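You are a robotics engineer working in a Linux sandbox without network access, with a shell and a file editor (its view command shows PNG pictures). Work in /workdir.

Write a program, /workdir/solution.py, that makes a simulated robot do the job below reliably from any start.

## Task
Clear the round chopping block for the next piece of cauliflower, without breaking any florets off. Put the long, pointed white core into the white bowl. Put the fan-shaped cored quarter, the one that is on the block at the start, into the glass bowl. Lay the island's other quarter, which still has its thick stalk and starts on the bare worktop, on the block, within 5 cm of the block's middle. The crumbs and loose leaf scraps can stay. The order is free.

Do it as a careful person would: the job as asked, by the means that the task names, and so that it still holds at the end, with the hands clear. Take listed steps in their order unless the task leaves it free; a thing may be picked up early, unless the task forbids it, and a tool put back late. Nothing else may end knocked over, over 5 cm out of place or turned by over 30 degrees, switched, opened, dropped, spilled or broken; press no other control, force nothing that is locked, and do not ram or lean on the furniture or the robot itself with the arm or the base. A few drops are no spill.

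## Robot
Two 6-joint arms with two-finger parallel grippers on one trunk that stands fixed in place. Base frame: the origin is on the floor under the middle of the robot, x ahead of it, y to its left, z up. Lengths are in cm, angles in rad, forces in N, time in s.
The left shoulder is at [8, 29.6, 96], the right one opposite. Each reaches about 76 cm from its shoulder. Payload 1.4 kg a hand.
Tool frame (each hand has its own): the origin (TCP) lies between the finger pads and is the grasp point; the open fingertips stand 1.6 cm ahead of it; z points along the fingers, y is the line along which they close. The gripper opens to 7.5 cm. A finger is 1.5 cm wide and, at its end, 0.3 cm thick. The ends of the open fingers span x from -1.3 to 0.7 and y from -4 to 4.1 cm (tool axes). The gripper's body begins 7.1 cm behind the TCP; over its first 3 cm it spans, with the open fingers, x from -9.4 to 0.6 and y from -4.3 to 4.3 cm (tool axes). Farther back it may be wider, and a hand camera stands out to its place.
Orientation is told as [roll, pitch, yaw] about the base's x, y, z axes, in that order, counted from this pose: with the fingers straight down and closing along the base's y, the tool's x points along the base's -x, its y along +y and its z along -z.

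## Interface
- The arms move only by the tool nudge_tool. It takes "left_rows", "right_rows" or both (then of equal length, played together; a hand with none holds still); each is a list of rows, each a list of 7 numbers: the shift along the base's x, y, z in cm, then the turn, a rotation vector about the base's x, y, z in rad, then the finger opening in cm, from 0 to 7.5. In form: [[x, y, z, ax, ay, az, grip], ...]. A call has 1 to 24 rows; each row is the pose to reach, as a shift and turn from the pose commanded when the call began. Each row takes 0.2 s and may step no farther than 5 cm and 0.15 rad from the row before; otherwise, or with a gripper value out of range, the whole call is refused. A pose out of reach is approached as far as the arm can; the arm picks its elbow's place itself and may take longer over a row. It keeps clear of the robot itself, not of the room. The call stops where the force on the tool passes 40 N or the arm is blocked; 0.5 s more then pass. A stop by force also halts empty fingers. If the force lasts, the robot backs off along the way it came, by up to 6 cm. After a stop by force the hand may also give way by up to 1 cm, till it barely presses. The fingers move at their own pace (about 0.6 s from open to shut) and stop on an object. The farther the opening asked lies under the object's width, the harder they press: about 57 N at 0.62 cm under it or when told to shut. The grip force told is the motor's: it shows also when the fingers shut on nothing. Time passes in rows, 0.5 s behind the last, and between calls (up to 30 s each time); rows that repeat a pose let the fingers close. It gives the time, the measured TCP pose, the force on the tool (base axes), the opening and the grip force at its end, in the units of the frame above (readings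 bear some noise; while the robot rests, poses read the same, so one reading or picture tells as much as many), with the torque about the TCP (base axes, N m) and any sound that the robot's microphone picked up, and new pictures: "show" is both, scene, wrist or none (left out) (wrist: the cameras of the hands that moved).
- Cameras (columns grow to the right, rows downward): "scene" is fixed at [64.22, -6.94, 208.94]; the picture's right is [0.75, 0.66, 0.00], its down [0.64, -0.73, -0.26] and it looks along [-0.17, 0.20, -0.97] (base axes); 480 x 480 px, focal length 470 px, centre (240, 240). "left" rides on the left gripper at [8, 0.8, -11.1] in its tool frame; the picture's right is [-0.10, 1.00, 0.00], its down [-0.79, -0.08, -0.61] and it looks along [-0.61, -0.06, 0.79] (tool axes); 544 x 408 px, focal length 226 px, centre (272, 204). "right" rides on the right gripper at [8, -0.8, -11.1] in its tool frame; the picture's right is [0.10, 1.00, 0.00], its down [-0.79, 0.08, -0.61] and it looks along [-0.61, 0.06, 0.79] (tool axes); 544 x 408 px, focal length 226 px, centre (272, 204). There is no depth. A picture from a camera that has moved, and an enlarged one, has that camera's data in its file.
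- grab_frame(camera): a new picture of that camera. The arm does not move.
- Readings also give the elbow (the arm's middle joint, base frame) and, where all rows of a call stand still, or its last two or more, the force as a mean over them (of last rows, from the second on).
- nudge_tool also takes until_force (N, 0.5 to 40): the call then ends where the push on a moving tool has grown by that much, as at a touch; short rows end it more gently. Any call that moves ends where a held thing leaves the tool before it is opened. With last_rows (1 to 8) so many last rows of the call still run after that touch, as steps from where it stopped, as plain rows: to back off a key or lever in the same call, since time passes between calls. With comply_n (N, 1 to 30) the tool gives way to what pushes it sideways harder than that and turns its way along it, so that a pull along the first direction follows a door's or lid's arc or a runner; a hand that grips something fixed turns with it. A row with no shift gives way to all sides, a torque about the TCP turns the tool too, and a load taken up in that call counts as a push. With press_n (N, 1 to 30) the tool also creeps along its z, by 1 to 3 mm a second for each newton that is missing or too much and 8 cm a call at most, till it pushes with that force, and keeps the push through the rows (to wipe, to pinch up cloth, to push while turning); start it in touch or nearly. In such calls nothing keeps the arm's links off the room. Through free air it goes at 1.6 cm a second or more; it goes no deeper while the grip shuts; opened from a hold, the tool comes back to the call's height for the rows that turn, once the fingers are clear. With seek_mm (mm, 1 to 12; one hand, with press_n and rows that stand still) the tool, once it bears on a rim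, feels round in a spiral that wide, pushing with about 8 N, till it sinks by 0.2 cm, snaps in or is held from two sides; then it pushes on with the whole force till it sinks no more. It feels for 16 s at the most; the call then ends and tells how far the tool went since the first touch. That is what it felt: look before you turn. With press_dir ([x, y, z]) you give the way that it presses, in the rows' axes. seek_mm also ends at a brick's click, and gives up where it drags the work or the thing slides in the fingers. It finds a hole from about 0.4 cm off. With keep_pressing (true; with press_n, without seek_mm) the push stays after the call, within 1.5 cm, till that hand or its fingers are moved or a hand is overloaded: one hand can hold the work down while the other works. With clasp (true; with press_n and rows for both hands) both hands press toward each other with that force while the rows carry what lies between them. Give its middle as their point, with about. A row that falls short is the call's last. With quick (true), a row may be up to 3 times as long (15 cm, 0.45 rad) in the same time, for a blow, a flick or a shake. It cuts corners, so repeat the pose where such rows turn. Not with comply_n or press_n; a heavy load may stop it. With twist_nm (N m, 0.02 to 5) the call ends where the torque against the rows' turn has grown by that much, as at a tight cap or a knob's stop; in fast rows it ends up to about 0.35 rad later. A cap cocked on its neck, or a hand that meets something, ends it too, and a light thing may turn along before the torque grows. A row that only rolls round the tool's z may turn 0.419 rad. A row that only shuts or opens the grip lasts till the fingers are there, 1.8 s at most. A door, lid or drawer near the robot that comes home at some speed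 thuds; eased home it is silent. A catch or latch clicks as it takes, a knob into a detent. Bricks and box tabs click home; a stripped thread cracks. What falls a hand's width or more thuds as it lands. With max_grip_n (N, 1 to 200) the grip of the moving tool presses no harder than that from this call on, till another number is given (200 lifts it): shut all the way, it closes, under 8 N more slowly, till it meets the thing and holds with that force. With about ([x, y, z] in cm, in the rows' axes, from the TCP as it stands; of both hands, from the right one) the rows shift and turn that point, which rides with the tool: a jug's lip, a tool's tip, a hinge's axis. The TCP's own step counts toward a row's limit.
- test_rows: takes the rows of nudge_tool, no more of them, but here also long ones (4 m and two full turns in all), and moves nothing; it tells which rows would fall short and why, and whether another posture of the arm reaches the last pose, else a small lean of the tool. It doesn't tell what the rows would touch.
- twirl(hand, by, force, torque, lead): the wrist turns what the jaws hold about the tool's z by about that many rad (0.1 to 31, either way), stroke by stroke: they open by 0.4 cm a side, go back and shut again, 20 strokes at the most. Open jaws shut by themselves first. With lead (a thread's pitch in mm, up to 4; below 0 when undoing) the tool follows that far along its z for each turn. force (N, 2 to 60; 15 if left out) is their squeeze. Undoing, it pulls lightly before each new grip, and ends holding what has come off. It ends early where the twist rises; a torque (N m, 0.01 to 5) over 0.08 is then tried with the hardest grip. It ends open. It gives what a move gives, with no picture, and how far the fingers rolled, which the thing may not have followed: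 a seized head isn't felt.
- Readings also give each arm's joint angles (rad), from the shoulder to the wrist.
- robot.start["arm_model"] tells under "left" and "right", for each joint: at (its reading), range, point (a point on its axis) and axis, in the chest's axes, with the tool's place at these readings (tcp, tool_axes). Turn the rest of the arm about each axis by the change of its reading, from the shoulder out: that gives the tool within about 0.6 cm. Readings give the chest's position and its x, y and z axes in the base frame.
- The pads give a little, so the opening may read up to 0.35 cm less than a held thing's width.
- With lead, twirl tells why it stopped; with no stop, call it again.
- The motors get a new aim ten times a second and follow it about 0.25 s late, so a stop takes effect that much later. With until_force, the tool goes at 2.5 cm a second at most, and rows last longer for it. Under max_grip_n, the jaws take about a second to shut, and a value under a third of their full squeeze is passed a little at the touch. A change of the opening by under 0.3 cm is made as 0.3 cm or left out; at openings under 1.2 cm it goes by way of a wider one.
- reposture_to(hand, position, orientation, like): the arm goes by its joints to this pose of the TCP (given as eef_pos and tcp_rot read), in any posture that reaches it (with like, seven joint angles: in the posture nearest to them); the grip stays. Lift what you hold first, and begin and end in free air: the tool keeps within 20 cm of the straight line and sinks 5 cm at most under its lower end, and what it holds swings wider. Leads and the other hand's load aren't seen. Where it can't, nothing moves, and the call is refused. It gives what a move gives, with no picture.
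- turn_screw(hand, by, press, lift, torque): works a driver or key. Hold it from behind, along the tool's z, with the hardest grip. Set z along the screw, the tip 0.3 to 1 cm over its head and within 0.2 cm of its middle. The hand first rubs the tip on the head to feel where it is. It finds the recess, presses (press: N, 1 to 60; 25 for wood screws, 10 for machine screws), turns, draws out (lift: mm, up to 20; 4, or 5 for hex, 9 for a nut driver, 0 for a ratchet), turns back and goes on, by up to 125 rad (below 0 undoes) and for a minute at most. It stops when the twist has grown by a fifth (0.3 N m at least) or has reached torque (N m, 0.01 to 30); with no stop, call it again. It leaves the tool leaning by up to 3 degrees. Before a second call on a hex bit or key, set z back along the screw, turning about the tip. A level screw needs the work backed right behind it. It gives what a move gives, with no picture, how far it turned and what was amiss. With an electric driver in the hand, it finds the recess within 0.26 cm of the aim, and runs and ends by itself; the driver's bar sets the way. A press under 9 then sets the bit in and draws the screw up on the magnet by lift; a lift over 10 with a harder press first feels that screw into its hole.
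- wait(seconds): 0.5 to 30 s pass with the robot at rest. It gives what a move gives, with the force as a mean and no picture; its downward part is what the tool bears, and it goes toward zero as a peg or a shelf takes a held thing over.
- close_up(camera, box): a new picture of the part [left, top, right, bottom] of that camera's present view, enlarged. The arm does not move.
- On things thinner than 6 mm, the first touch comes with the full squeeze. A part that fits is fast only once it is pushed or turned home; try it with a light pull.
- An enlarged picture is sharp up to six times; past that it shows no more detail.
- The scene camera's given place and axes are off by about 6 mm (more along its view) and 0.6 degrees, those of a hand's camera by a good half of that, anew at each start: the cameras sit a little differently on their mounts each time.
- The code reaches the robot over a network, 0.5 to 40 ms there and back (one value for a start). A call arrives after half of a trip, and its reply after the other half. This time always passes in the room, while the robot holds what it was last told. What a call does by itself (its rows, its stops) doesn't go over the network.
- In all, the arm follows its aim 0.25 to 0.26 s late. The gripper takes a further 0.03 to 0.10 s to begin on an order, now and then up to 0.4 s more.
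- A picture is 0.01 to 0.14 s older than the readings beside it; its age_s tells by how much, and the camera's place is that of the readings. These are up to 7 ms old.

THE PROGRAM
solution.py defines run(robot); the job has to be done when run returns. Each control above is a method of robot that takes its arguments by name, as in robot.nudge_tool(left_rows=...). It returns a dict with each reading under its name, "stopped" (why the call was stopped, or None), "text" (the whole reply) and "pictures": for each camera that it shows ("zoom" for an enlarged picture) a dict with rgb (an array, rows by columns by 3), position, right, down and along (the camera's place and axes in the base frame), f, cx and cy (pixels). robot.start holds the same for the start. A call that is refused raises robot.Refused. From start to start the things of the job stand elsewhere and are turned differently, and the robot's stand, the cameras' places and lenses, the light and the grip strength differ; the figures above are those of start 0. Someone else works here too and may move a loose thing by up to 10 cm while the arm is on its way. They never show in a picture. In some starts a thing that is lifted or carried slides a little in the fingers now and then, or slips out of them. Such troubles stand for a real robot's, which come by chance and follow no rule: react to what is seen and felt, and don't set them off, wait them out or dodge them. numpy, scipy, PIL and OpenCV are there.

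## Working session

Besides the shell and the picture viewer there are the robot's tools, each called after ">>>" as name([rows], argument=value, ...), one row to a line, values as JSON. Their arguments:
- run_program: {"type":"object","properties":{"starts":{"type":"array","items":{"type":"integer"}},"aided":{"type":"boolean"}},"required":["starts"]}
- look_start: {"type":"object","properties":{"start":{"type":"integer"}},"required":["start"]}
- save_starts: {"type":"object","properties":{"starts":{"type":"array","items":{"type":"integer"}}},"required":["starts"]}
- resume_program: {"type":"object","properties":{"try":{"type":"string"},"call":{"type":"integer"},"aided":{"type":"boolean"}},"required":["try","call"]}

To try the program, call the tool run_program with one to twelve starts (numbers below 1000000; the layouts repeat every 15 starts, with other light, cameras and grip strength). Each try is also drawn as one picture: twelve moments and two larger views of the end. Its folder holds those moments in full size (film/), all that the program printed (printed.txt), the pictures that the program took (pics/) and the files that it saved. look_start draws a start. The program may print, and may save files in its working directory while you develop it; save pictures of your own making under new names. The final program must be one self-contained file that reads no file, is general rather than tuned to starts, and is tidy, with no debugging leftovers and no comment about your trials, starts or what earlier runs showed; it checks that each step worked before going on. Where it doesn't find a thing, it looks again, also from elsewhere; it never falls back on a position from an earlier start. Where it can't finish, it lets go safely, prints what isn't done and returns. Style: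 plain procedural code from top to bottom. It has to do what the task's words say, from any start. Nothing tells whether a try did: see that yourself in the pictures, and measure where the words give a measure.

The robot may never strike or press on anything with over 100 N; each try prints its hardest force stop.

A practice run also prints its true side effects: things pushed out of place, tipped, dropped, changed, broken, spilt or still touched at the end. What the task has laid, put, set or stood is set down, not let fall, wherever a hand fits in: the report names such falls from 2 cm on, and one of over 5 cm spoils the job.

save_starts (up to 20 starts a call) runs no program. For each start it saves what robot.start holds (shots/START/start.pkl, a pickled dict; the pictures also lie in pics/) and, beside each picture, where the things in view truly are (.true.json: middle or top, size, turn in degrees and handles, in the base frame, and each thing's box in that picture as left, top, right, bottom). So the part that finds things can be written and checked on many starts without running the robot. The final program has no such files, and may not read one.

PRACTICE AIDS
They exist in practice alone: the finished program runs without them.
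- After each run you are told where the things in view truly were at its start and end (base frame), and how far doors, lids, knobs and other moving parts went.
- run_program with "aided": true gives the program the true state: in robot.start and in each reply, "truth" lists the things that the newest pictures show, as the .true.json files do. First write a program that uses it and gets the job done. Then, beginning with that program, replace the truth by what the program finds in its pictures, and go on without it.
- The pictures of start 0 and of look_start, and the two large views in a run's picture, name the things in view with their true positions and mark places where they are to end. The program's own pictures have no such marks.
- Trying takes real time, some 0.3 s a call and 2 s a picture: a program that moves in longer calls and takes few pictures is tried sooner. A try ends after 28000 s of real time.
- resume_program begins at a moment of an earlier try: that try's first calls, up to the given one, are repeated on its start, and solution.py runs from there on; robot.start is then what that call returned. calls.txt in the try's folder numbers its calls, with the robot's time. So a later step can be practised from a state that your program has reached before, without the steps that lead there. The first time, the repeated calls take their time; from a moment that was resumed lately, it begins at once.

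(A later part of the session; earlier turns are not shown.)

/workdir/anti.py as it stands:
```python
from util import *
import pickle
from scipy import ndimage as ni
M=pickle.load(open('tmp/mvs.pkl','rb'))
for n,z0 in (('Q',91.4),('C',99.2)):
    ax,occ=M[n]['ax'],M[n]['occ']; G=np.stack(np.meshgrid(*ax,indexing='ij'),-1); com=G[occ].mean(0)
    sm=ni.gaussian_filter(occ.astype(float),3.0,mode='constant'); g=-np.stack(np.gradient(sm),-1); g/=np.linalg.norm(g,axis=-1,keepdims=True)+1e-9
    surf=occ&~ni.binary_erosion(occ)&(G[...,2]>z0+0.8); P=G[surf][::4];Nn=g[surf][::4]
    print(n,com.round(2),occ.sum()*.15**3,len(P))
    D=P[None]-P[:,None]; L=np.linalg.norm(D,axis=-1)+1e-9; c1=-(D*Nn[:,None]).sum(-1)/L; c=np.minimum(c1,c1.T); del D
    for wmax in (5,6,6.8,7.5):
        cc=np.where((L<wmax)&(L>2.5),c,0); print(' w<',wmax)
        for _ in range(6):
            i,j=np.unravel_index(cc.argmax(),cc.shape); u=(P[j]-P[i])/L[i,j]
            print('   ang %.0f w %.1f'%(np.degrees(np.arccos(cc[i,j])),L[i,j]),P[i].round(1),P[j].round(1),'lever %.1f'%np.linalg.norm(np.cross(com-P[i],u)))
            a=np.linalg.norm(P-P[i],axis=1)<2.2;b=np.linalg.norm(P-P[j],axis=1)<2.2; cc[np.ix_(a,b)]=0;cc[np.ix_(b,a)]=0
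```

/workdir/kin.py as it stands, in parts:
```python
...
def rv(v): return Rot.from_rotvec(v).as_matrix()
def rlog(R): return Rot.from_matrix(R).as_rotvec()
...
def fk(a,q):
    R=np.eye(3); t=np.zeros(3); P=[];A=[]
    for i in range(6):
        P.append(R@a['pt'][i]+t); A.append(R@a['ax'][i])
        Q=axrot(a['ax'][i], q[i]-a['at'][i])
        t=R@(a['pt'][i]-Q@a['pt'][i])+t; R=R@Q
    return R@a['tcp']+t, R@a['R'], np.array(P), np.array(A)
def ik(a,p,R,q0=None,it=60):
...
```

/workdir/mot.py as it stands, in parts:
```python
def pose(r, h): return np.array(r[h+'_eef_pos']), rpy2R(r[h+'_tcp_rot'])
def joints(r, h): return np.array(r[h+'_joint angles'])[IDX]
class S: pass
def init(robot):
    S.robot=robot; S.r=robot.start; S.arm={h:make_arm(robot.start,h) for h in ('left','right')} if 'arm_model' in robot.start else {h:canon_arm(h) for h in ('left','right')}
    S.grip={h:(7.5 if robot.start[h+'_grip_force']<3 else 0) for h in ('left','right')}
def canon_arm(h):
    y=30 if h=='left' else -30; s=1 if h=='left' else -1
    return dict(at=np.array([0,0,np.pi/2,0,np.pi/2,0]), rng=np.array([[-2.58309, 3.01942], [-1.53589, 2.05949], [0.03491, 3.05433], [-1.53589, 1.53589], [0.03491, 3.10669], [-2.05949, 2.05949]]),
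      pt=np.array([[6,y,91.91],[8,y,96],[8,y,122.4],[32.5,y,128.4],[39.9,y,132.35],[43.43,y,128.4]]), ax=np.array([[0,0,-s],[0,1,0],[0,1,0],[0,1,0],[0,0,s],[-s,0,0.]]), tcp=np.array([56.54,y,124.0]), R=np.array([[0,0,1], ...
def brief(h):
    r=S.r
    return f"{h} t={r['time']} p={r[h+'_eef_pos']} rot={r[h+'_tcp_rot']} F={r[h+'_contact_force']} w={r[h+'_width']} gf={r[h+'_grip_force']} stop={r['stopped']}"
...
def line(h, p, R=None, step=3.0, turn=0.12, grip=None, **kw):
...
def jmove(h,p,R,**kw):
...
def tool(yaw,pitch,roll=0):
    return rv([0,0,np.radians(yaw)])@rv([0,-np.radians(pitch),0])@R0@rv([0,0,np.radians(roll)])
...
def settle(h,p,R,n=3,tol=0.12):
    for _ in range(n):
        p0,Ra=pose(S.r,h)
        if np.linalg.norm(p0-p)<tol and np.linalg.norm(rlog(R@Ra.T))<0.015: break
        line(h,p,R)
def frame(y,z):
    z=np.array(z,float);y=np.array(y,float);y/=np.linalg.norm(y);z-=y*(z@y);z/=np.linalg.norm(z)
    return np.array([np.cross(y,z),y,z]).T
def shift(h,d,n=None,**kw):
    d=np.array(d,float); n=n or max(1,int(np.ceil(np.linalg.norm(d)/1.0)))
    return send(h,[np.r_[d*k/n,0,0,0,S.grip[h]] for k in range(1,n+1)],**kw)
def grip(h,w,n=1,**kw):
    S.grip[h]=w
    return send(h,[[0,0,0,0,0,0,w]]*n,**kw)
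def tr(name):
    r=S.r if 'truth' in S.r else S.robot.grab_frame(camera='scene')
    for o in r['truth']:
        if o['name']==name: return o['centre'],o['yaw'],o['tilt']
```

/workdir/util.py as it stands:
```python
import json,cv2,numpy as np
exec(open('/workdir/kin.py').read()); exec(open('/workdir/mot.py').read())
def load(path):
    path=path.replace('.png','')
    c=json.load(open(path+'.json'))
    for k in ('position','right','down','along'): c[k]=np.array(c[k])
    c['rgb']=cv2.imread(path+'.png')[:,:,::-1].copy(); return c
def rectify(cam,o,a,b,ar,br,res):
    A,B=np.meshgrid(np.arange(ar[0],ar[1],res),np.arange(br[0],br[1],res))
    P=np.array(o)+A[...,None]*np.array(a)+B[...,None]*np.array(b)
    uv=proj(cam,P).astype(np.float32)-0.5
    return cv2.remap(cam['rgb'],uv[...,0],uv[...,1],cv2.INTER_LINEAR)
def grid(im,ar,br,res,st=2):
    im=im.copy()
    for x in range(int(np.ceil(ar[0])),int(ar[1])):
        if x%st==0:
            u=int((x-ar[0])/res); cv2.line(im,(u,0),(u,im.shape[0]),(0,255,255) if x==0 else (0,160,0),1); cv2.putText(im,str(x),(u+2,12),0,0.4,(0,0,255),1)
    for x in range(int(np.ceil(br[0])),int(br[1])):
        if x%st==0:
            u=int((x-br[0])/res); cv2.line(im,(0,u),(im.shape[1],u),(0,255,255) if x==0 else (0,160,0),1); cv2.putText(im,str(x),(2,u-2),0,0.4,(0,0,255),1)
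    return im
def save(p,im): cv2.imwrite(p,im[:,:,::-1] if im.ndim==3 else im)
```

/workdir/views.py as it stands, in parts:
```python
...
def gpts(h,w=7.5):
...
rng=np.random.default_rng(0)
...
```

```bash
cd /workdir
cat > gsearch.py <<'EOF'
exec(open('views.py').read().split('rng=np.random')[0])
from scipy import ndimage as ni
import sys
M=pickle.load(open('tmp/mvs.pkl','rb'))
def model(n):
    ax,occ=M[n]['ax'],M[n]['occ']; G=np.stack(np.meshgrid(*ax,indexing='ij'),-1); com=G[occ].mean(0)
    sm=ni.gaussian_filter(occ.astype(float),2.5,mode='constant'); g=-np.stack(np.gradient(sm),-1); g/=np.linalg.norm(g,axis=-1,keepdims=True)+1e-9
    surf=occ&~ni.binary_erosion(occ); return G[surf][::2],g[surf][::2],com
def evalg(mod,p,R):
    P,N,com=mod; L=(P-p)@R
    if ((L[:,2]<-5.8)&(L[:,0]<0.9)&(L[:,0]>-9.8)).any(): return None
    m=(L[:,2]<1.6)&(L[:,0]<0.7)&(L[:,0]>-0.4-(1.6-L[:,2])*1.03)
    if m.sum()<20: return None
    l=L[m];n=N[m]@R; hi=l[:,1].max(); lo=l[:,1].min()
    A=l[:,1]>hi-.12;B=l[:,1]<lo+.12; a,na,b,nb=l[A][:60],n[A][:60],l[B][:60],n[B][:60]
    D=a[:,None]-b[None]; W=np.linalg.norm(D,axis=-1); D/=W[...,None]+1e-9
    c=np.minimum((D*na[:,None]).sum(-1),-(D*nb[None]).sum(-1)); i,j=np.unravel_index(c.argmax(),c.shape)
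    u=R@D[i,j]; mid=p+R@(a[i]+b[j])/2
    return dict(ang=np.degrees(np.arccos(np.clip(c[i,j],-1,1))),lo=lo,hi=hi,skew=np.degrees(np.arccos(np.clip(D[i,j,1],-1,1))),a=p+R@a[i],b=p+R@b[j],tq=abs(np.cross(com-mid,[0,0,1])@u),lever=np.linalg.norm(np.cross(com-mid,u)),W=W[i,j])
def floor_clear(n,p,R,h='left'):
    W=p+gpts(h)@R.T
    def cyl(c,r,top): return np.maximum(np.hypot(W[:,0]-c[0],W[:,1]-c[1])-r,W[:,2]-top)
    return min(np.maximum(W[:,2]-91.4,31.5-W[:,0]).min(),cyl((60,40),18.3,99.2).min(),cyl((70,8),10.5,100.5).min())
def robust(mod,n,p,R,E):
    e=evalg(mod,p,R)
    if e is None: return 99,None
    p=p+R[:,1]*(e['hi']+e['lo'])/2
    fc=floor_clear(n,p,R)
    out=[]
    for d in E:
        e=evalg(mod,p+R@d[:3],R@rv(d[3:]))
        if e is None: return 99,None
        out.append(max(e['ang'],e['skew']*.9)+15*max(0,e['hi']-3.6,-e['lo']-3.6)+1.5*e['tq'])
    return np.mean(out)*.5+np.max(out)*.5+20*max(0,0.4-fc),p
if __name__=='__main__':
    n=sys.argv[1]; mod=model(n); rng=np.random.default_rng(0); P,N,com=mod
    E=np.zeros((7,6)); E[1:,:3]=np.vstack([np.eye(3),-np.eye(3)])*.25; E[1:,3:]=np.vstack([np.eye(3),-np.eye(3)])[[1,2,0,5,3,4]]*.04
    a=canon_arm('left'); C=[]
    while len(C)<60000:
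        R=tool(rng.uniform(-80,80),rng.uniform(5,88),rng.uniform(-120,120)); p=P[rng.integers(len(P))]+R@[rng.uniform(-1,1),rng.uniform(-3,3),rng.uniform(-1,2)]
        e=evalg(mod,p,R)
        if e and e['hi']-e['lo']<7.2 and e['W']>2.5:
            p=p+R[:,1]*(e['hi']+e['lo'])/2
            C.append((max(e['ang'],e['skew']*.9)+1.5*e['tq']+20*max(0,.4-floor_clear(n,p,R)),p,R))
    C.sort(key=lambda x:x[0]); res=[]
    for s,p,R in C[:600]:
        if any(np.linalg.norm(p-r[1])<1.5 and np.linalg.norm(rlog(R@r[2].T))<.5 for r in res): continue
        if ik(a,p,R,np.array([0,.3,1.5,.8,1.57,0]),100)[1]>1: continue
        s,p=robust(mod,n,p,R,E)
        if p is None: continue
        for it in range(250):
            k=1-it/300; R2=rv(rng.normal(size=3)*.1*k)@R; s2,p2=robust(mod,n,p+rng.normal(size=3)*.3*k,R2,E)
            if s2<s: s,p,R=s2,p2,R2
        res.append((s,p,R))
        if len(res)>=45: break
    res.sort(key=lambda x:x[0]); pickle.dump(res,open(f'tmp/g{n}.pkl','wb'))
    for i,(s,p,R) in enumerate(res[:22]):
        e=evalg(mod,p,R); q,er=ik(a,p,R,np.array([0,.3,1.5,.8,1.57,0]),100)
        print(i,'%.0f'%s,p.round(1),'z',R[:,2].round(2),'y',R[:,1].round(2),e['a'].round(1),e['b'].round(1),'ang %.0f w %.1f tq %.1f ik %.1f'%(e['ang'],e['hi']-e['lo'],e['tq'],er))
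EOF
export OMP_NUM_THREADS=1 OPENBLAS_NUM_THREADS=1; (python3 gsearch.py Q > tmp/q.txt &  python3 gsearch.py C > tmp/c.txt; wait); cat tmp/q.txt tmp/c.txt
```

```text
0 12 [38.1 16.1 98. ] z [ 0.42  0.41 -0.81] y [0.69 0.43 0.58] [40.9 18.6 98.8] [35.8 15.5 95.1] ang 8 w 7.1 tq 0.7 ik 0.0
1 12 [37.7 16.8 97.9] z [ 0.68 -0.2  -0.71] y [0.7  0.45 0.55] [40.9 18.6 98.8] [35.8 15.5 95.1] ang 8 w 7.2 tq 0.7 ik 0.0
2 12 [38.1 16.8 97.5] z [ 0.68 -0.55 -0.49] y [0.73 0.41 0.55] [40.9 18.6 98.8] [35.8 15.5 95.1] ang 8 w 7.2 tq 0.7 ik 0.0
3 12 [38.6 16.5 97. ] z [ 0.69 -0.49 -0.53] y [0.72 0.44 0.53] [40.9 18.6 98.8] [35.8 15.5 95.1] ang 8 w 7.2 tq 0.7 ik 0.0
4 12 [37.8 17.1 97.7] z [ 0.63 -0.74 -0.26] y [0.73 0.43 0.54] [40.9 18.5 99. ] [35.9 15.3 95.1] ang 8 w 7.2 tq 0.8 ik 0.0
5 12 [39.1 15.9 96.8] z [ 0.68 -0.58 -0.46] y [0.73 0.43 0.54] [40.9 18.6 98.8] [35.8 15.5 95.1] ang 8 w 7.2 tq 0.7 ik 0.0
6 13 [39.5 14.9 96.9] z [ 0.6  -0.75 -0.27] y [0.75 0.41 0.53] [40.9 18.5 99. ] [35.9 15.3 95.1] ang 8 w 7.2 tq 0.8 ik 0.0
7 13 [40.6 14.9 95.7] z [ 0.69 -0.53 -0.49] y [0.72 0.43 0.55] [40.9 18.6 98.8] [35.8 15.5 95.1] ang 8 w 7.2 tq 0.7 ik 0.0
8 13 [40.1 14.8 96.3] z [ 0.66 -0.64 -0.39] y [0.73 0.43 0.52] [40.9 18.6 98.8] [35.8 15.5 95.1] ang 8 w 7.2 tq 0.7 ik 0.0
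9 13 [40.6 15.1 95.7] z [ 0.71 -0.44 -0.56] y [0.71 0.44 0.55] [40.9 18.5 99. ] [35.9 15.3 95.1] ang 8 w 7.2 tq 0.8 ik 0.0
10 13 [40.1 16.6 96.6] z [ 0.48  0.51 -0.72] y [0.3  0.67 0.68] [40.3 18.8 99.6] [38.8 14.7 93.9] ang 11 w 7.0 tq 0.2 ik 0.0
11 13 [40.1 16.5 96.6] z [ 0.82  0.2  -0.54] y [0.34 0.6  0.73] [40.3 18.8 99.6] [38.8 14.7 93.9] ang 11 w 7.1 tq 0.2 ik 0.0
12 14 [38.6 16.3 97.2] z [-0.24  0.74 -0.63] y [0.01 0.65 0.76] [40.1 19.1 99.6] [39.1 14.9 93.7] ang 10 w 7.3 tq 0.0 ik 29.7
13 14 [38.7 16.2 97.3] z [-0.38  0.71 -0.59] y [0.   0.64 0.77] [40.1 19.1 99.6] [39.1 14.9 93.7] ang 10 w 7.3 tq 0.0 ik 21.2
14 14 [38.8 16.3 97.3] z [ 0.81  0.36 -0.47] y [0.19 0.59 0.79] [40.1 19.2 99.4] [39.1 15.  93.6] ang 10 w 7.4 tq 0.0 ik 0.0
15 14 [40.8 17.  96. ] z [ 0.73  0.32 -0.6 ] y [0.3  0.64 0.71] [40.1 19.2 99.4] [39.1 15.  93.6] ang 10 w 7.2 tq 0.0 ik 0.0
16 14 [39.3 15.8 97.7] z [ 0.38  0.61 -0.7 ] y [0.32 0.62 0.72] [40.3 18.8 99.6] [38.5 14.6 94.2] ang 11 w 7.1 tq 0.2 ik 0.0
17 14 [41.1 16.9 96. ] z [ 0.85  0.16 -0.5 ] y [0.31 0.62 0.72] [40.1 19.2 99.4] [39.1 15.  93.6] ang 10 w 7.2 tq 0.0 ik 0.0
18 14 [38.9 16.3 97.3] z [ 0.97 -0.12 -0.21] y [0.24 0.6  0.76] [40.3 18.8 99.6] [38.5 14.6 94.2] ang 11 w 7.1 tq 0.2 ik 0.0
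19 15 [41.  15.9 97. ] z [ 0.97 -0.19 -0.15] y [0.23 0.6  0.76] [40.3 18.8 99.6] [38.5 14.6 94.2] ang 11 w 7.1 tq 0.2 ik 0.0
20 16 [41.  14.  96.6] z [ 0.74 -0.62 -0.26] y [0.61 0.46 0.65] [40.4 18.5 99.4] [35.9 15.3 95.1] ang 11 w 7.1 tq 0.5 ik 0.0
21 19 [38.2 24.7 95.5] z [ 0.59  0.01 -0.81] y [-0.79 -0.22 -0.58] [37.3 23.9 93.6] [40.6 24.6 96. ] ang 11 w 4.3 tq 4.3 ik 0.0
0 12 [ 55.   21.9 103.9] z [ 0.51  0.77 -0.37] y [0.27 0.26 0.93] [ 56.3  24.2 106.5] [ 54.5  22.5 100.2] ang 10 w 6.9 tq 0.5 ik 0.0
1 13 [ 53.8  23.2 103.9] z [ 0.65  0.65 -0.39] y [-0.27 -0.28 -0.92] [ 53.9  23.1 100. ] [ 55.7  24.9 106.6] ang 10 w 7.2 tq 0.1 ik 5.7
2 13 [ 53.9  23.1 103.9] z [ 0.49  0.78 -0.39] y [0.26 0.29 0.92] [ 55.7  24.8 106.6] [ 53.9  23.1 100. ] ang 10 w 7.1 tq 0.1 ik 0.0
3 13 [ 52.7  25.2 104.1] z [ 0.77  0.49 -0.41] y [-0.33 -0.24 -0.91] [ 52.3  25.2 100.5] [ 54.7  26.9 106.6] ang 12 w 6.9 tq 0.7 ik 0.0
4 13 [ 53.4  23.8 103.9] z [ 0.93 -0.3  -0.19] y [0.28 0.28 0.92] [ 55.7  24.8 106.6] [ 53.9  23.  100.2] ang 11 w 7.1 tq 0.1 ik 0.0
5 13 [ 52.4  25.9 104. ] z [ 0.9   0.14 -0.41] y [-0.39 -0.15 -0.91] [ 52.4  25.8 100.2] [ 55.   27.  106.5] ang 11 w 7.0 tq 0.6 ik 0.0
6 13 [ 53.5  23.5 103.9] z [ 0.79  0.48 -0.37] y [-0.32 -0.18 -0.93] [ 53.9  23.1 100. ] [ 55.7  24.8 106.6] ang 10 w 7.1 tq 0.1 ik 0.0
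7 13 [ 57.3  22.2 103.2] z [ 0.94 -0.29 -0.17] y [0.25 0.28 0.93] [ 56.3  24.3 106.5] [ 54.7  22.5 100.2] ang 10 w 6.9 tq 0.4 ik 0.0
8 13 [ 59.   21.1 103.2] z [ 0.82  0.46 -0.35] y [-0.24 -0.28 -0.93] [ 54.5  22.7 100.2] [ 56.5  24.3 106.5] ang 10 w 6.9 tq 0.5 ik 0.2
9 13 [ 54.8  22.1 103.9] z [ 0.86  0.38 -0.35] y [-0.26 -0.27 -0.93] [ 54.4  22.4 100.3] [ 56.3  24.  106.5] ang 12 w 6.8 tq 0.6 ik 0.0
10 14 [ 54.8  23.7 103.9] z [ 0.71  0.41 -0.58] y [0.58 0.13 0.8 ] [ 58.1  24.3 106. ] [ 53.6  23.3 100.2] ang 6 w 7.6 tq 1.3 ik 0.0
11 14 [ 52.2  25.8 104.1] z [ 0.68  0.61 -0.4 ] y [0.4  0.15 0.9 ] [ 54.7  26.9 106.6] [ 52.1  25.4 100.5] ang 12 w 6.9 tq 0.7 ik 0.0
12 14 [ 52.6  25.9 103.9] z [ 0.86  0.33 -0.4 ] y [0.36 0.17 0.92] [ 55.   27.  106.5] [ 52.7  25.7 100. ] ang 9 w 7.1 tq 0.6 ik 0.0
13 14 [ 54.   23.1 104. ] z [ 0.93  0.05 -0.37] y [0.35 0.24 0.91] [ 56.5  24.2 106.5] [ 54.1  22.8 100.2] ang 11 w 7.0 tq 0.7 ik 0.0
14 14 [ 52.6  24.8 104.2] z [ 0.81  0.42 -0.41] y [0.35 0.2  0.91] [ 54.7  26.6 106.6] [ 52.1  25.2 100.6] ang 12 w 6.8 tq 0.6 ik 0.0
15 14 [ 52.6  25.7 104. ] z [ 0.87 -0.45 -0.19] y [0.33 0.26 0.91] [ 54.7  26.6 106.6] [ 52.1  25.2 100.6] ang 12 w 6.8 tq 0.6 ik 0.0
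16 14 [ 56.3  21.5 103.7] z [ 0.88  0.34 -0.34] y [-0.25 -0.27 -0.93] [ 54.7  22.4 100.2] [ 56.3  24.2 106.5] ang 12 w 6.9 tq 0.4 ik 0.0
17 14 [ 55.7  22.8 103.5] z [ 0.91 -0.39 -0.13] y [0.26 0.29 0.92] [ 56.5  24.3 106.5] [ 54.7  22.5 100.2] ang 11 w 7.0 tq 0.5 ik 0.0
18 14 [ 52.4  26.5 104. ] z [ 0.9   0.13 -0.42] y [0.42 0.04 0.91] [ 55.   26.4 106.6] [ 52.3  26.6 100.2] ang 13 w 7.0 tq 0.1 ik 0.0
19 14 [ 52.2  26.3 104.1] z [ 0.81 -0.52 -0.26] y [0.43 0.22 0.88] [ 54.7  26.9 106.6] [ 52.1  25.4 100.5] ang 12 w 6.8 tq 0.7 ik 0.0
20 15 [ 52.3  26.9 104. ] z [ 0.84 -0.4  -0.37] y [0.43 0.06 0.9 ] [ 55.   26.4 106.6] [ 52.3  26.6 100.2] ang 13 w 7.0 tq 0.1 ik 0.0
21 15 [ 52.3  26.8 104. ] z [ 0.87 -0.29 -0.4 ] y [0.43 0.08 0.9 ] [ 55.   26.4 106.6] [ 52.3  26.6 100.2] ang 13 w 7.0 tq 0.1 ik 0.0
```

```bash
cd /workdir
cat > exp.py <<'EOF'
def trial(h,N,g,R,forces,back=6):
    pre=g-back*R[:,2]
    jmove(h,pre+[-2,0,6],R); line(h,pre,R); settle(h,pre,R)
    line(h,g-2*R[:,2],R,step=0.6); settle(h,g-2*R[:,2],R,n=2); print('near',brief(h),tr(N))
    line(h,g,R,step=0.4,show='both'); print('at',g,brief(h),tr(N))
    grip(h,0,3,max_grip_n=forces[0]); print('shut',brief(h),tr(N))
    shift(h,[0,0,3.],n=6,show='both'); print('lift',brief(h),tr(N))
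    for f in forces[1:]:
        grip(h,0,8,max_grip_n=f,show='wrist'); print('f',f,brief(h),tr(N),S.r['text'].split('chest axes')[1][60:])
    shift(h,[0,0,-2.5],n=6); print('down',brief(h),tr(N))
    grip(h,7.5); shift(h,-back*R[:,2],n=12,show='scene'); print(tr(N)); shift(h,[-2,0,8],n=4)
def run(robot):
    init(robot); h='left'
    line(h,(26,46,112),tool(0,45))
    jmove(h,(33,22,114),tool(0,45))
    trial(h,'cauliflower quarter',np.array([40.1,16.9,96.6]),frame([.34,.6,.73],[.82,.2,-.54]),[15,25,40,200])
    jmove(h,(38,24,116),tool(0,50))
    trial(h,'cored cauliflower quarter',np.array([52.8,25.2,104.2]),frame([.35,.2,.91],[.81,.42,-.41]),[15,25,40,200])
EOF
cat kin.py mot.py exp.py > solution.py
```

```text
(no output)
```

>>> run_program(starts=[13], aided=true)

```text
start 13: the program ran to its end; ended at 66 s after 35 calls; force stops 0; side effects: none; picture: runs/010_start13/film.png
truly, at the start (base frame, cm): cauliflower core middle [56.2, 44.8, 102.0], turned 90.0 degrees; white bowl middle [70.0, 8.0, 95.9], turned 90.0 degrees; cored cauliflower quarter middle [55.4, 26.8, 105.4], turned 90.0 degrees; glass bowl middle [42.7, -9.6, 96.1], turned 80.0 degrees; cauliflower quarter middle [40.0, 18.9, 98.4], turned -90.0 degrees; chopping block top [60.0, 40.0, 99.2], turned 90.0 degrees; small leaf scrap middle [49.2, 37.6, 99.5], turned 90.0 degrees; cauliflower floret middle [39.6, 24.4, 95.1], turned -90.0 degrees; green leaf scrap middle [48.8, 32.9, 99.7], turned 90.0 degrees; cauliflower floret middle [37.3, 21.0, 94.0], turned -90.0 degrees; cauliflower floret middle [42.3, 21.4, 93.9], turned -90.0 degrees; cauliflower floret middle [37.2, 17.4, 94.4], turned -90.0 degrees; cauliflower floret middle [52.5, 28.6, 104.6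], turned 90.0 degrees; cauliflower floret middle [37.8, 16.0, 96.5], turned -90.0 degrees; cauliflower floret middle [42.8, 17.6, 94.2], turned -90.0 degrees; cauliflower floret middle [53.5, 27.0, 102.0], turned 90.0 degrees
truly, at the end (base frame, cm): cauliflower core middle [56.2, 44.8, 102.0], turned 90.0 degrees; white bowl middle [70.0, 8.0, 95.9], turned 90.0 degrees; cored cauliflower quarter middle [55.4, 26.7, 105.4], turned 90.0 degrees; glass bowl middle [42.7, -9.6, 96.1], turned 80.0 degrees; cauliflower quarter middle [39.6, 18.9, 98.4], turned -91.0 degrees; chopping block top [60.0, 40.0, 99.2], turned 90.0 degrees; cauliflower floret middle [52.5, 28.5, 104.6], turned 90.0 degrees; cauliflower floret middle [54.9, 23.2, 102.5], turned 90.0 degrees; cauliflower floret middle [53.5, 26.9, 102.0], turned 90.0 degrees; cauliflower floret middle [58.0, 21.7, 104.6], turned 90.0 degrees; cauliflower crumb middle [46.7, 30.6, 99.4], turned 90.0 degrees; cauliflower floret middle [57.3, 30.1, 103.2], turned 90.0 degrees; cauliflower floret middle [59.5, 24.1, 102.5], turned 90.0 degrees; green leaf scrap middle [48.8, 32.9, 99.7], turned 90.0 degrees; cauliflower floret middle [59.1, 28.2, 102.1], turned 90.0 degrees; cauliflower leaf middle [42.3, 15.1, 96.7], turned -91.0 degrees
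near left t=9.8 p=[38.39, 16.51, 97.72] rot=[0.93, -0.431, -1.03] F=[-1.0, -1.2, 3.5] w=7.49 gf=0.0 stop=None ([40.0, 18.9, 98.4], -90.0, 0)
at [40.1 16.9 96.6] left t=11.5 p=[40.09, 16.84, 96.61] rot=[0.93, -0.431, -1.028] F=[-0.7, -0.2, 1.9] w=7.49 gf=0.0 stop=None ([40.0, 18.9, 98.4], -90.0, 0)
shut left t=17.4 p=[40.21, 16.87, 96.57] rot=[0.932, -0.435, -1.032] F=[-1.7, 1.3, 0.1] w=7.05 gf=11.6 stop=None ([40.0, 18.9, 98.4], -90.0, 0)
lift left t=19.2 p=[39.6, 17.03, 97.62] rot=[0.885, -0.388, -1.025] F=[0.1, 0.0, -6.0] w=7.05 gf=11.9 stop=None ([39.5, 19.0, 99.4], -91.0, 3)
f 25 left t=21.3 p=[39.61, 17.01, 97.64] rot=[0.885, -0.388, -1.025] F=[0.3, 0.3, -4.5] w=7.02 gf=23.6 stop=None ([39.5, 19.0, 99.4], -91.0, 3) 
f 40 left t=23.4 p=[39.61, 17.0, 97.66] rot=[0.885, -0.388, -1.025] F=[1.2, -1.4, -4.7] w=6.99 gf=39.5 stop=None ([39.5, 19.0, 99.4], -91.0, 3) 
f 200 left t=25.5 p=[39.62, 17.0, 97.67] rot=[0.886, -0.389, -1.025] F=[0.3, -0.6, -4.3] w=6.99 gf=50.0 stop=None ([39.5, 19.0, 99.5], -91.0, 3) 
down left t=27.5 p=[39.88, 16.88, 96.6] rot=[0.902, -0.422, -1.028] F=[0.0, 0.0, 3.5] w=6.99 gf=49.6 stop=None ([39.7, 18.9, 98.4], -91.0, 1)
([39.6, 18.9, 98.4], -91.0, 0)
near left t=43.8 p=[51.33, 24.3, 105.2] rot=[1.159, -0.023, -1.087] F=[1.1, 0.1, 2.0] w=7.49 gf=0.1 stop=None ([55.4, 26.8, 105.4], 90.0, 0)
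at [ 52.8  25.2 104.2] left t=45.4 p=[52.55, 25.33, 103.99] rot=[1.154, -0.005, -1.084] F=[-4.2, 0.3, -3.3] w=7.49 gf=0.0 stop=None ([55.4, 26.8, 105.4], 90.0, 0)
shut left t=51.3 p=[52.76, 25.25, 104.27] rot=[1.162, -0.005, -1.084] F=[-0.4, -0.2, 1.1] w=6.71 gf=13.1 stop=None ([55.5, 26.8, 105.4], 90.0, 0)
lift left t=53.0 p=[52.44, 25.28, 104.78] rot=[1.093, 0.044, -1.105] F=[-3.9, 2.2, -4.0] w=6.71 gf=13.5 stop=None ([55.3, 26.7, 105.6], 89.0, 5)
f 25 left t=55.1 p=[52.44, 25.24, 104.79] rot=[1.093, 0.04, -1.103] F=[-2.0, 1.6, -4.6] w=6.71 gf=23.6 stop=None ([55.2, 26.7, 105.6], 89.0, 5) 
f 40 left t=57.2 p=[52.44, 25.24, 104.8] rot=[1.094, 0.042, -1.105] F=[-1.4, 0.8, -3.8] w=6.68 gf=39.5 stop=None ([55.3, 26.7, 105.6], 89.0, 5) 
f 200 left t=59.4 p=[52.45, 25.23, 104.8] rot=[1.094, 0.04, -1.105] F=[-0.9, 1.0, -3.9] w=6.68 gf=49.4 stop=None ([55.3, 26.7, 105.6], 89.0, 5) 
down left t=61.1 p=[52.81, 25.24, 104.39] rot=[1.139, -0.002, -1.091] F=[0.9, -1.4, 2.5] w=6.68 gf=49.8 stop=None ([55.5, 26.7, 105.4], 90.0, 1)
([55.4, 26.7, 105.4], 90.0, 0)
```

```bash
cd /workdir
python3 - <<'EOF'
from util import *
import pickle
V,M=pickle.load(open('tmp/sfm1.pkl','rb')); x,P,I,J=pickle.load(open('tmp/sfm2.pkl','rb'))
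for h in ('left','right'):
    a=canon_arm(h); A=[];b=[]
    for i,v in enumerate(V):
        if v['kind']!=h or i==43: continue
        p,R=pose(v['r'],h); q=joints(v['r'],h); pp,RR,Pj,Aj=fk(a,q)
        dC=x[i,:3]+[-.3,.05,.11]; w=x[i,3:]; dp=dC+(rv(w)-np.eye(3))@(p-v['C'])
        Jm=np.vstack([np.cross(Aj,pp-Pj).T,Aj.T]); dq=np.linalg.solve(Jm,np.r_[dp,w])
        if h=='right' or i%6==0: print(h,i,'fkerr',(pp-p).round(2),'dTCP',dp.round(1),'w_tool',np.degrees(R.T@w).round(1),'dq',np.degrees(dq).round(1),'q',q.round(1))
EOF
```

```text
left 0 fkerr [ 0.01  0.01 -0.03] dTCP [-0.6 -0.5  0.1] w_tool [0.7 0.2 0.3] dq [ 0.8 -1.   0.5  0.7 -0.1  0.2] q [ 0.1 -0.2  1.6  0.8  1.7  0.2]
left 6 fkerr [-0.01 -0.02 -0.01] dTCP [-0.  -0.3  0.4] w_tool [-0.1  0.5  0.4] dq [ 0.4  0.2 -1.2  1.3 -0.2 -0.1] q [ 0.1 -0.1  1.6  0.7  2.5  1.9]
left 12 fkerr [ 0.03  0.02 -0.02] dTCP [-0.6  0.3 -0.2] w_tool [ 0.5 -0.1  0.7] dq [ 0.7 -0.9  0.8  1.3  0.2  0.6] q [ 1.  -0.3  2.   0.7  2.4 -1.3]
left 18 fkerr [ 0.    0.02 -0.05] dTCP [-0.1  0.2  0.6] w_tool [-0.2  0.8 -0.1] dq [-0.5  0.9 -2.5  1.7 -1.2 -0.3] q [-0.7  0.5  0.9  1.1  1.2  2. ]
left 24 fkerr [-0.01 -0.    0.03] dTCP [-0.3  0.1  0.7] w_tool [0.7 0.4 0. ] dq [-0.7 -0.7 -0.6  1.  -1.  -0.2] q [-0.4 -0.2  2.   0.7  0.7  1.3]
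left 30 fkerr [-0.    0.    0.03] dTCP [-0.9 -0.   0.1] w_tool [ 0.5 -0.4  0.4] dq [-0.9 -1.5  1.   1.1 -1.2 -1.2] q [-0.3 -0.3  1.8  0.8  0.5 -0.4]
left 36 fkerr [ 0.    0.   -0.02] dTCP [-0.7  0.   0. ] w_tool [ 0.3 -0.6  0.1] dq [-0.6 -1.2  1.9  0.6 -0.9 -1.6] q [-0.5  0.6  0.8  1.2  0.4 -1.3]
right 38 fkerr [0.01 0.03 0.03] dTCP [-0.2  0.5 -0.3] w_tool [ 1.9 -2.8 -7.1] dq [ 2.5  1.6 -1.5 -0.1  4.9 -5.3] q [1.1 0.4 1.1 1.  1.9 0.8]
right 39 fkerr [ 0.01 -0.03  0.02] dTCP [-1.   0.2  0.1] w_tool [ 2.5 -1.5 -6.4] dq [ 1.7  2.1 -1.8 -1.6  4.3 -7.3] q [1.2 0.8 1.  0.2 2.8 0.1]
right 40 fkerr [-0.01 -0.02  0.02] dTCP [-0.   1.  -0.2] w_tool [ 0.8  3.6 -7.2] dq [ 2.5  0.4  0.1 -0.8  5.4 -5.4] q [ 0.8  0.6  0.8  1.   1.2 -1.2]
right 41 fkerr [-0.02 -0.01  0.01] dTCP [ 0.   1.  -0.2] w_tool [ 0.6  3.  -6.9] dq [ 2.1 -2.1  4.8 -3.2  4.7 -5.5] q [ 0.6  0.9  0.4  1.   0.9 -1.2]
right 42 fkerr [-0.01  0.   -0.05] dTCP [-0.2  1.1 -0.1] w_tool [-0.9  3.1 -6.8] dq [ 2.2  0.2  0.4 -0.4  5.1 -6.1] q [ 0.7  0.7  0.7  0.6  1.  -1.7]
right 44 fkerr [ 0.01 -0.    0.  ] dTCP [-0.5  1.1  0.2] w_tool [-1.2  3.6 -7. ] dq [ 2.2  1.2 -0.8 -0.3  5.1 -5.3] q [ 1.   0.8  0.5  1.2  1.8 -2. ]
right 45 fkerr [ 0.05 -0.02  0.  ] dTCP [ 0.1  1.1 -1.1] w_tool [ 3.4  1.1 -7. ] dq [ 2.1  0.3 -0.5 -1.4  4.5 -4.6] q [ 0.6  0.8  0.6  1.3  0.6 -0.1]
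right 46 fkerr [-0.02  0.03  0.04] dTCP [ 0.   1.3 -1.2] w_tool [ 2.7 -1.8 -6.8] dq [ 1.9  1.8 -3.3  0.7  4.5 -5.5] q [0.6 0.8 0.5 1.  0.6 0.8]
right 47 fkerr [ 0.04 -0.    0.01] dTCP [ 0.   1.7 -0.5] w_tool [ 0.6 -1.8 -6.2] dq [ 1.8  0.8 -1.9  1.7  3.6 -6.7] q [ 0.5  0.9  1.  -0.2  0.6  1.5]
```

```bash
cd /workdir; ls; wc -l *.py; ls runs tmp
```

```text
anti.py
carve.py
exp.py
gsearch.py
kin.py
mont.py
mot.py
mvs.py
pics
planes.py
runs
sfm1.py
sfm2.py
sfm3.py
shape.py
shots
slices.py
solution.py
start0
tmp
util.py
views.py
views2.py
   16 anti.py
   46 carve.py
   18 exp.py
   59 gsearch.py
   33 kin.py
   13 mont.py
   68 mot.py
   40 mvs.py
   33 planes.py
   44 sfm1.py
   40 sfm2.py
   24 sfm3.py
   29 shape.py
   13 slices.py
  119 solution.py
   22 util.py
   45 views.py
   53 views2.py
  715 total
runs:
002_start6
003_start1
004_start3
005_start1
005_start11
005_start12
005_start13
005_start14
005_start16
005_start19
005_start3
005_start4
005_start5
005_start6
005_start7
006_start13
007_start13
008_start13
009_start13
010_start13

tmp:
a.png
c.txt
cams.pkl
cams2.pkl
carveC.png
carveK.png
carveQ.png
gC.pkl
gQ.pkl
m0.png
m1.png
m2.png
m3.png
mvs.pkl
planes.pkl
q.txt
sfm1.pkl
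sfm2.pkl
shape.pkl
views.pkl
vox.pkl
```

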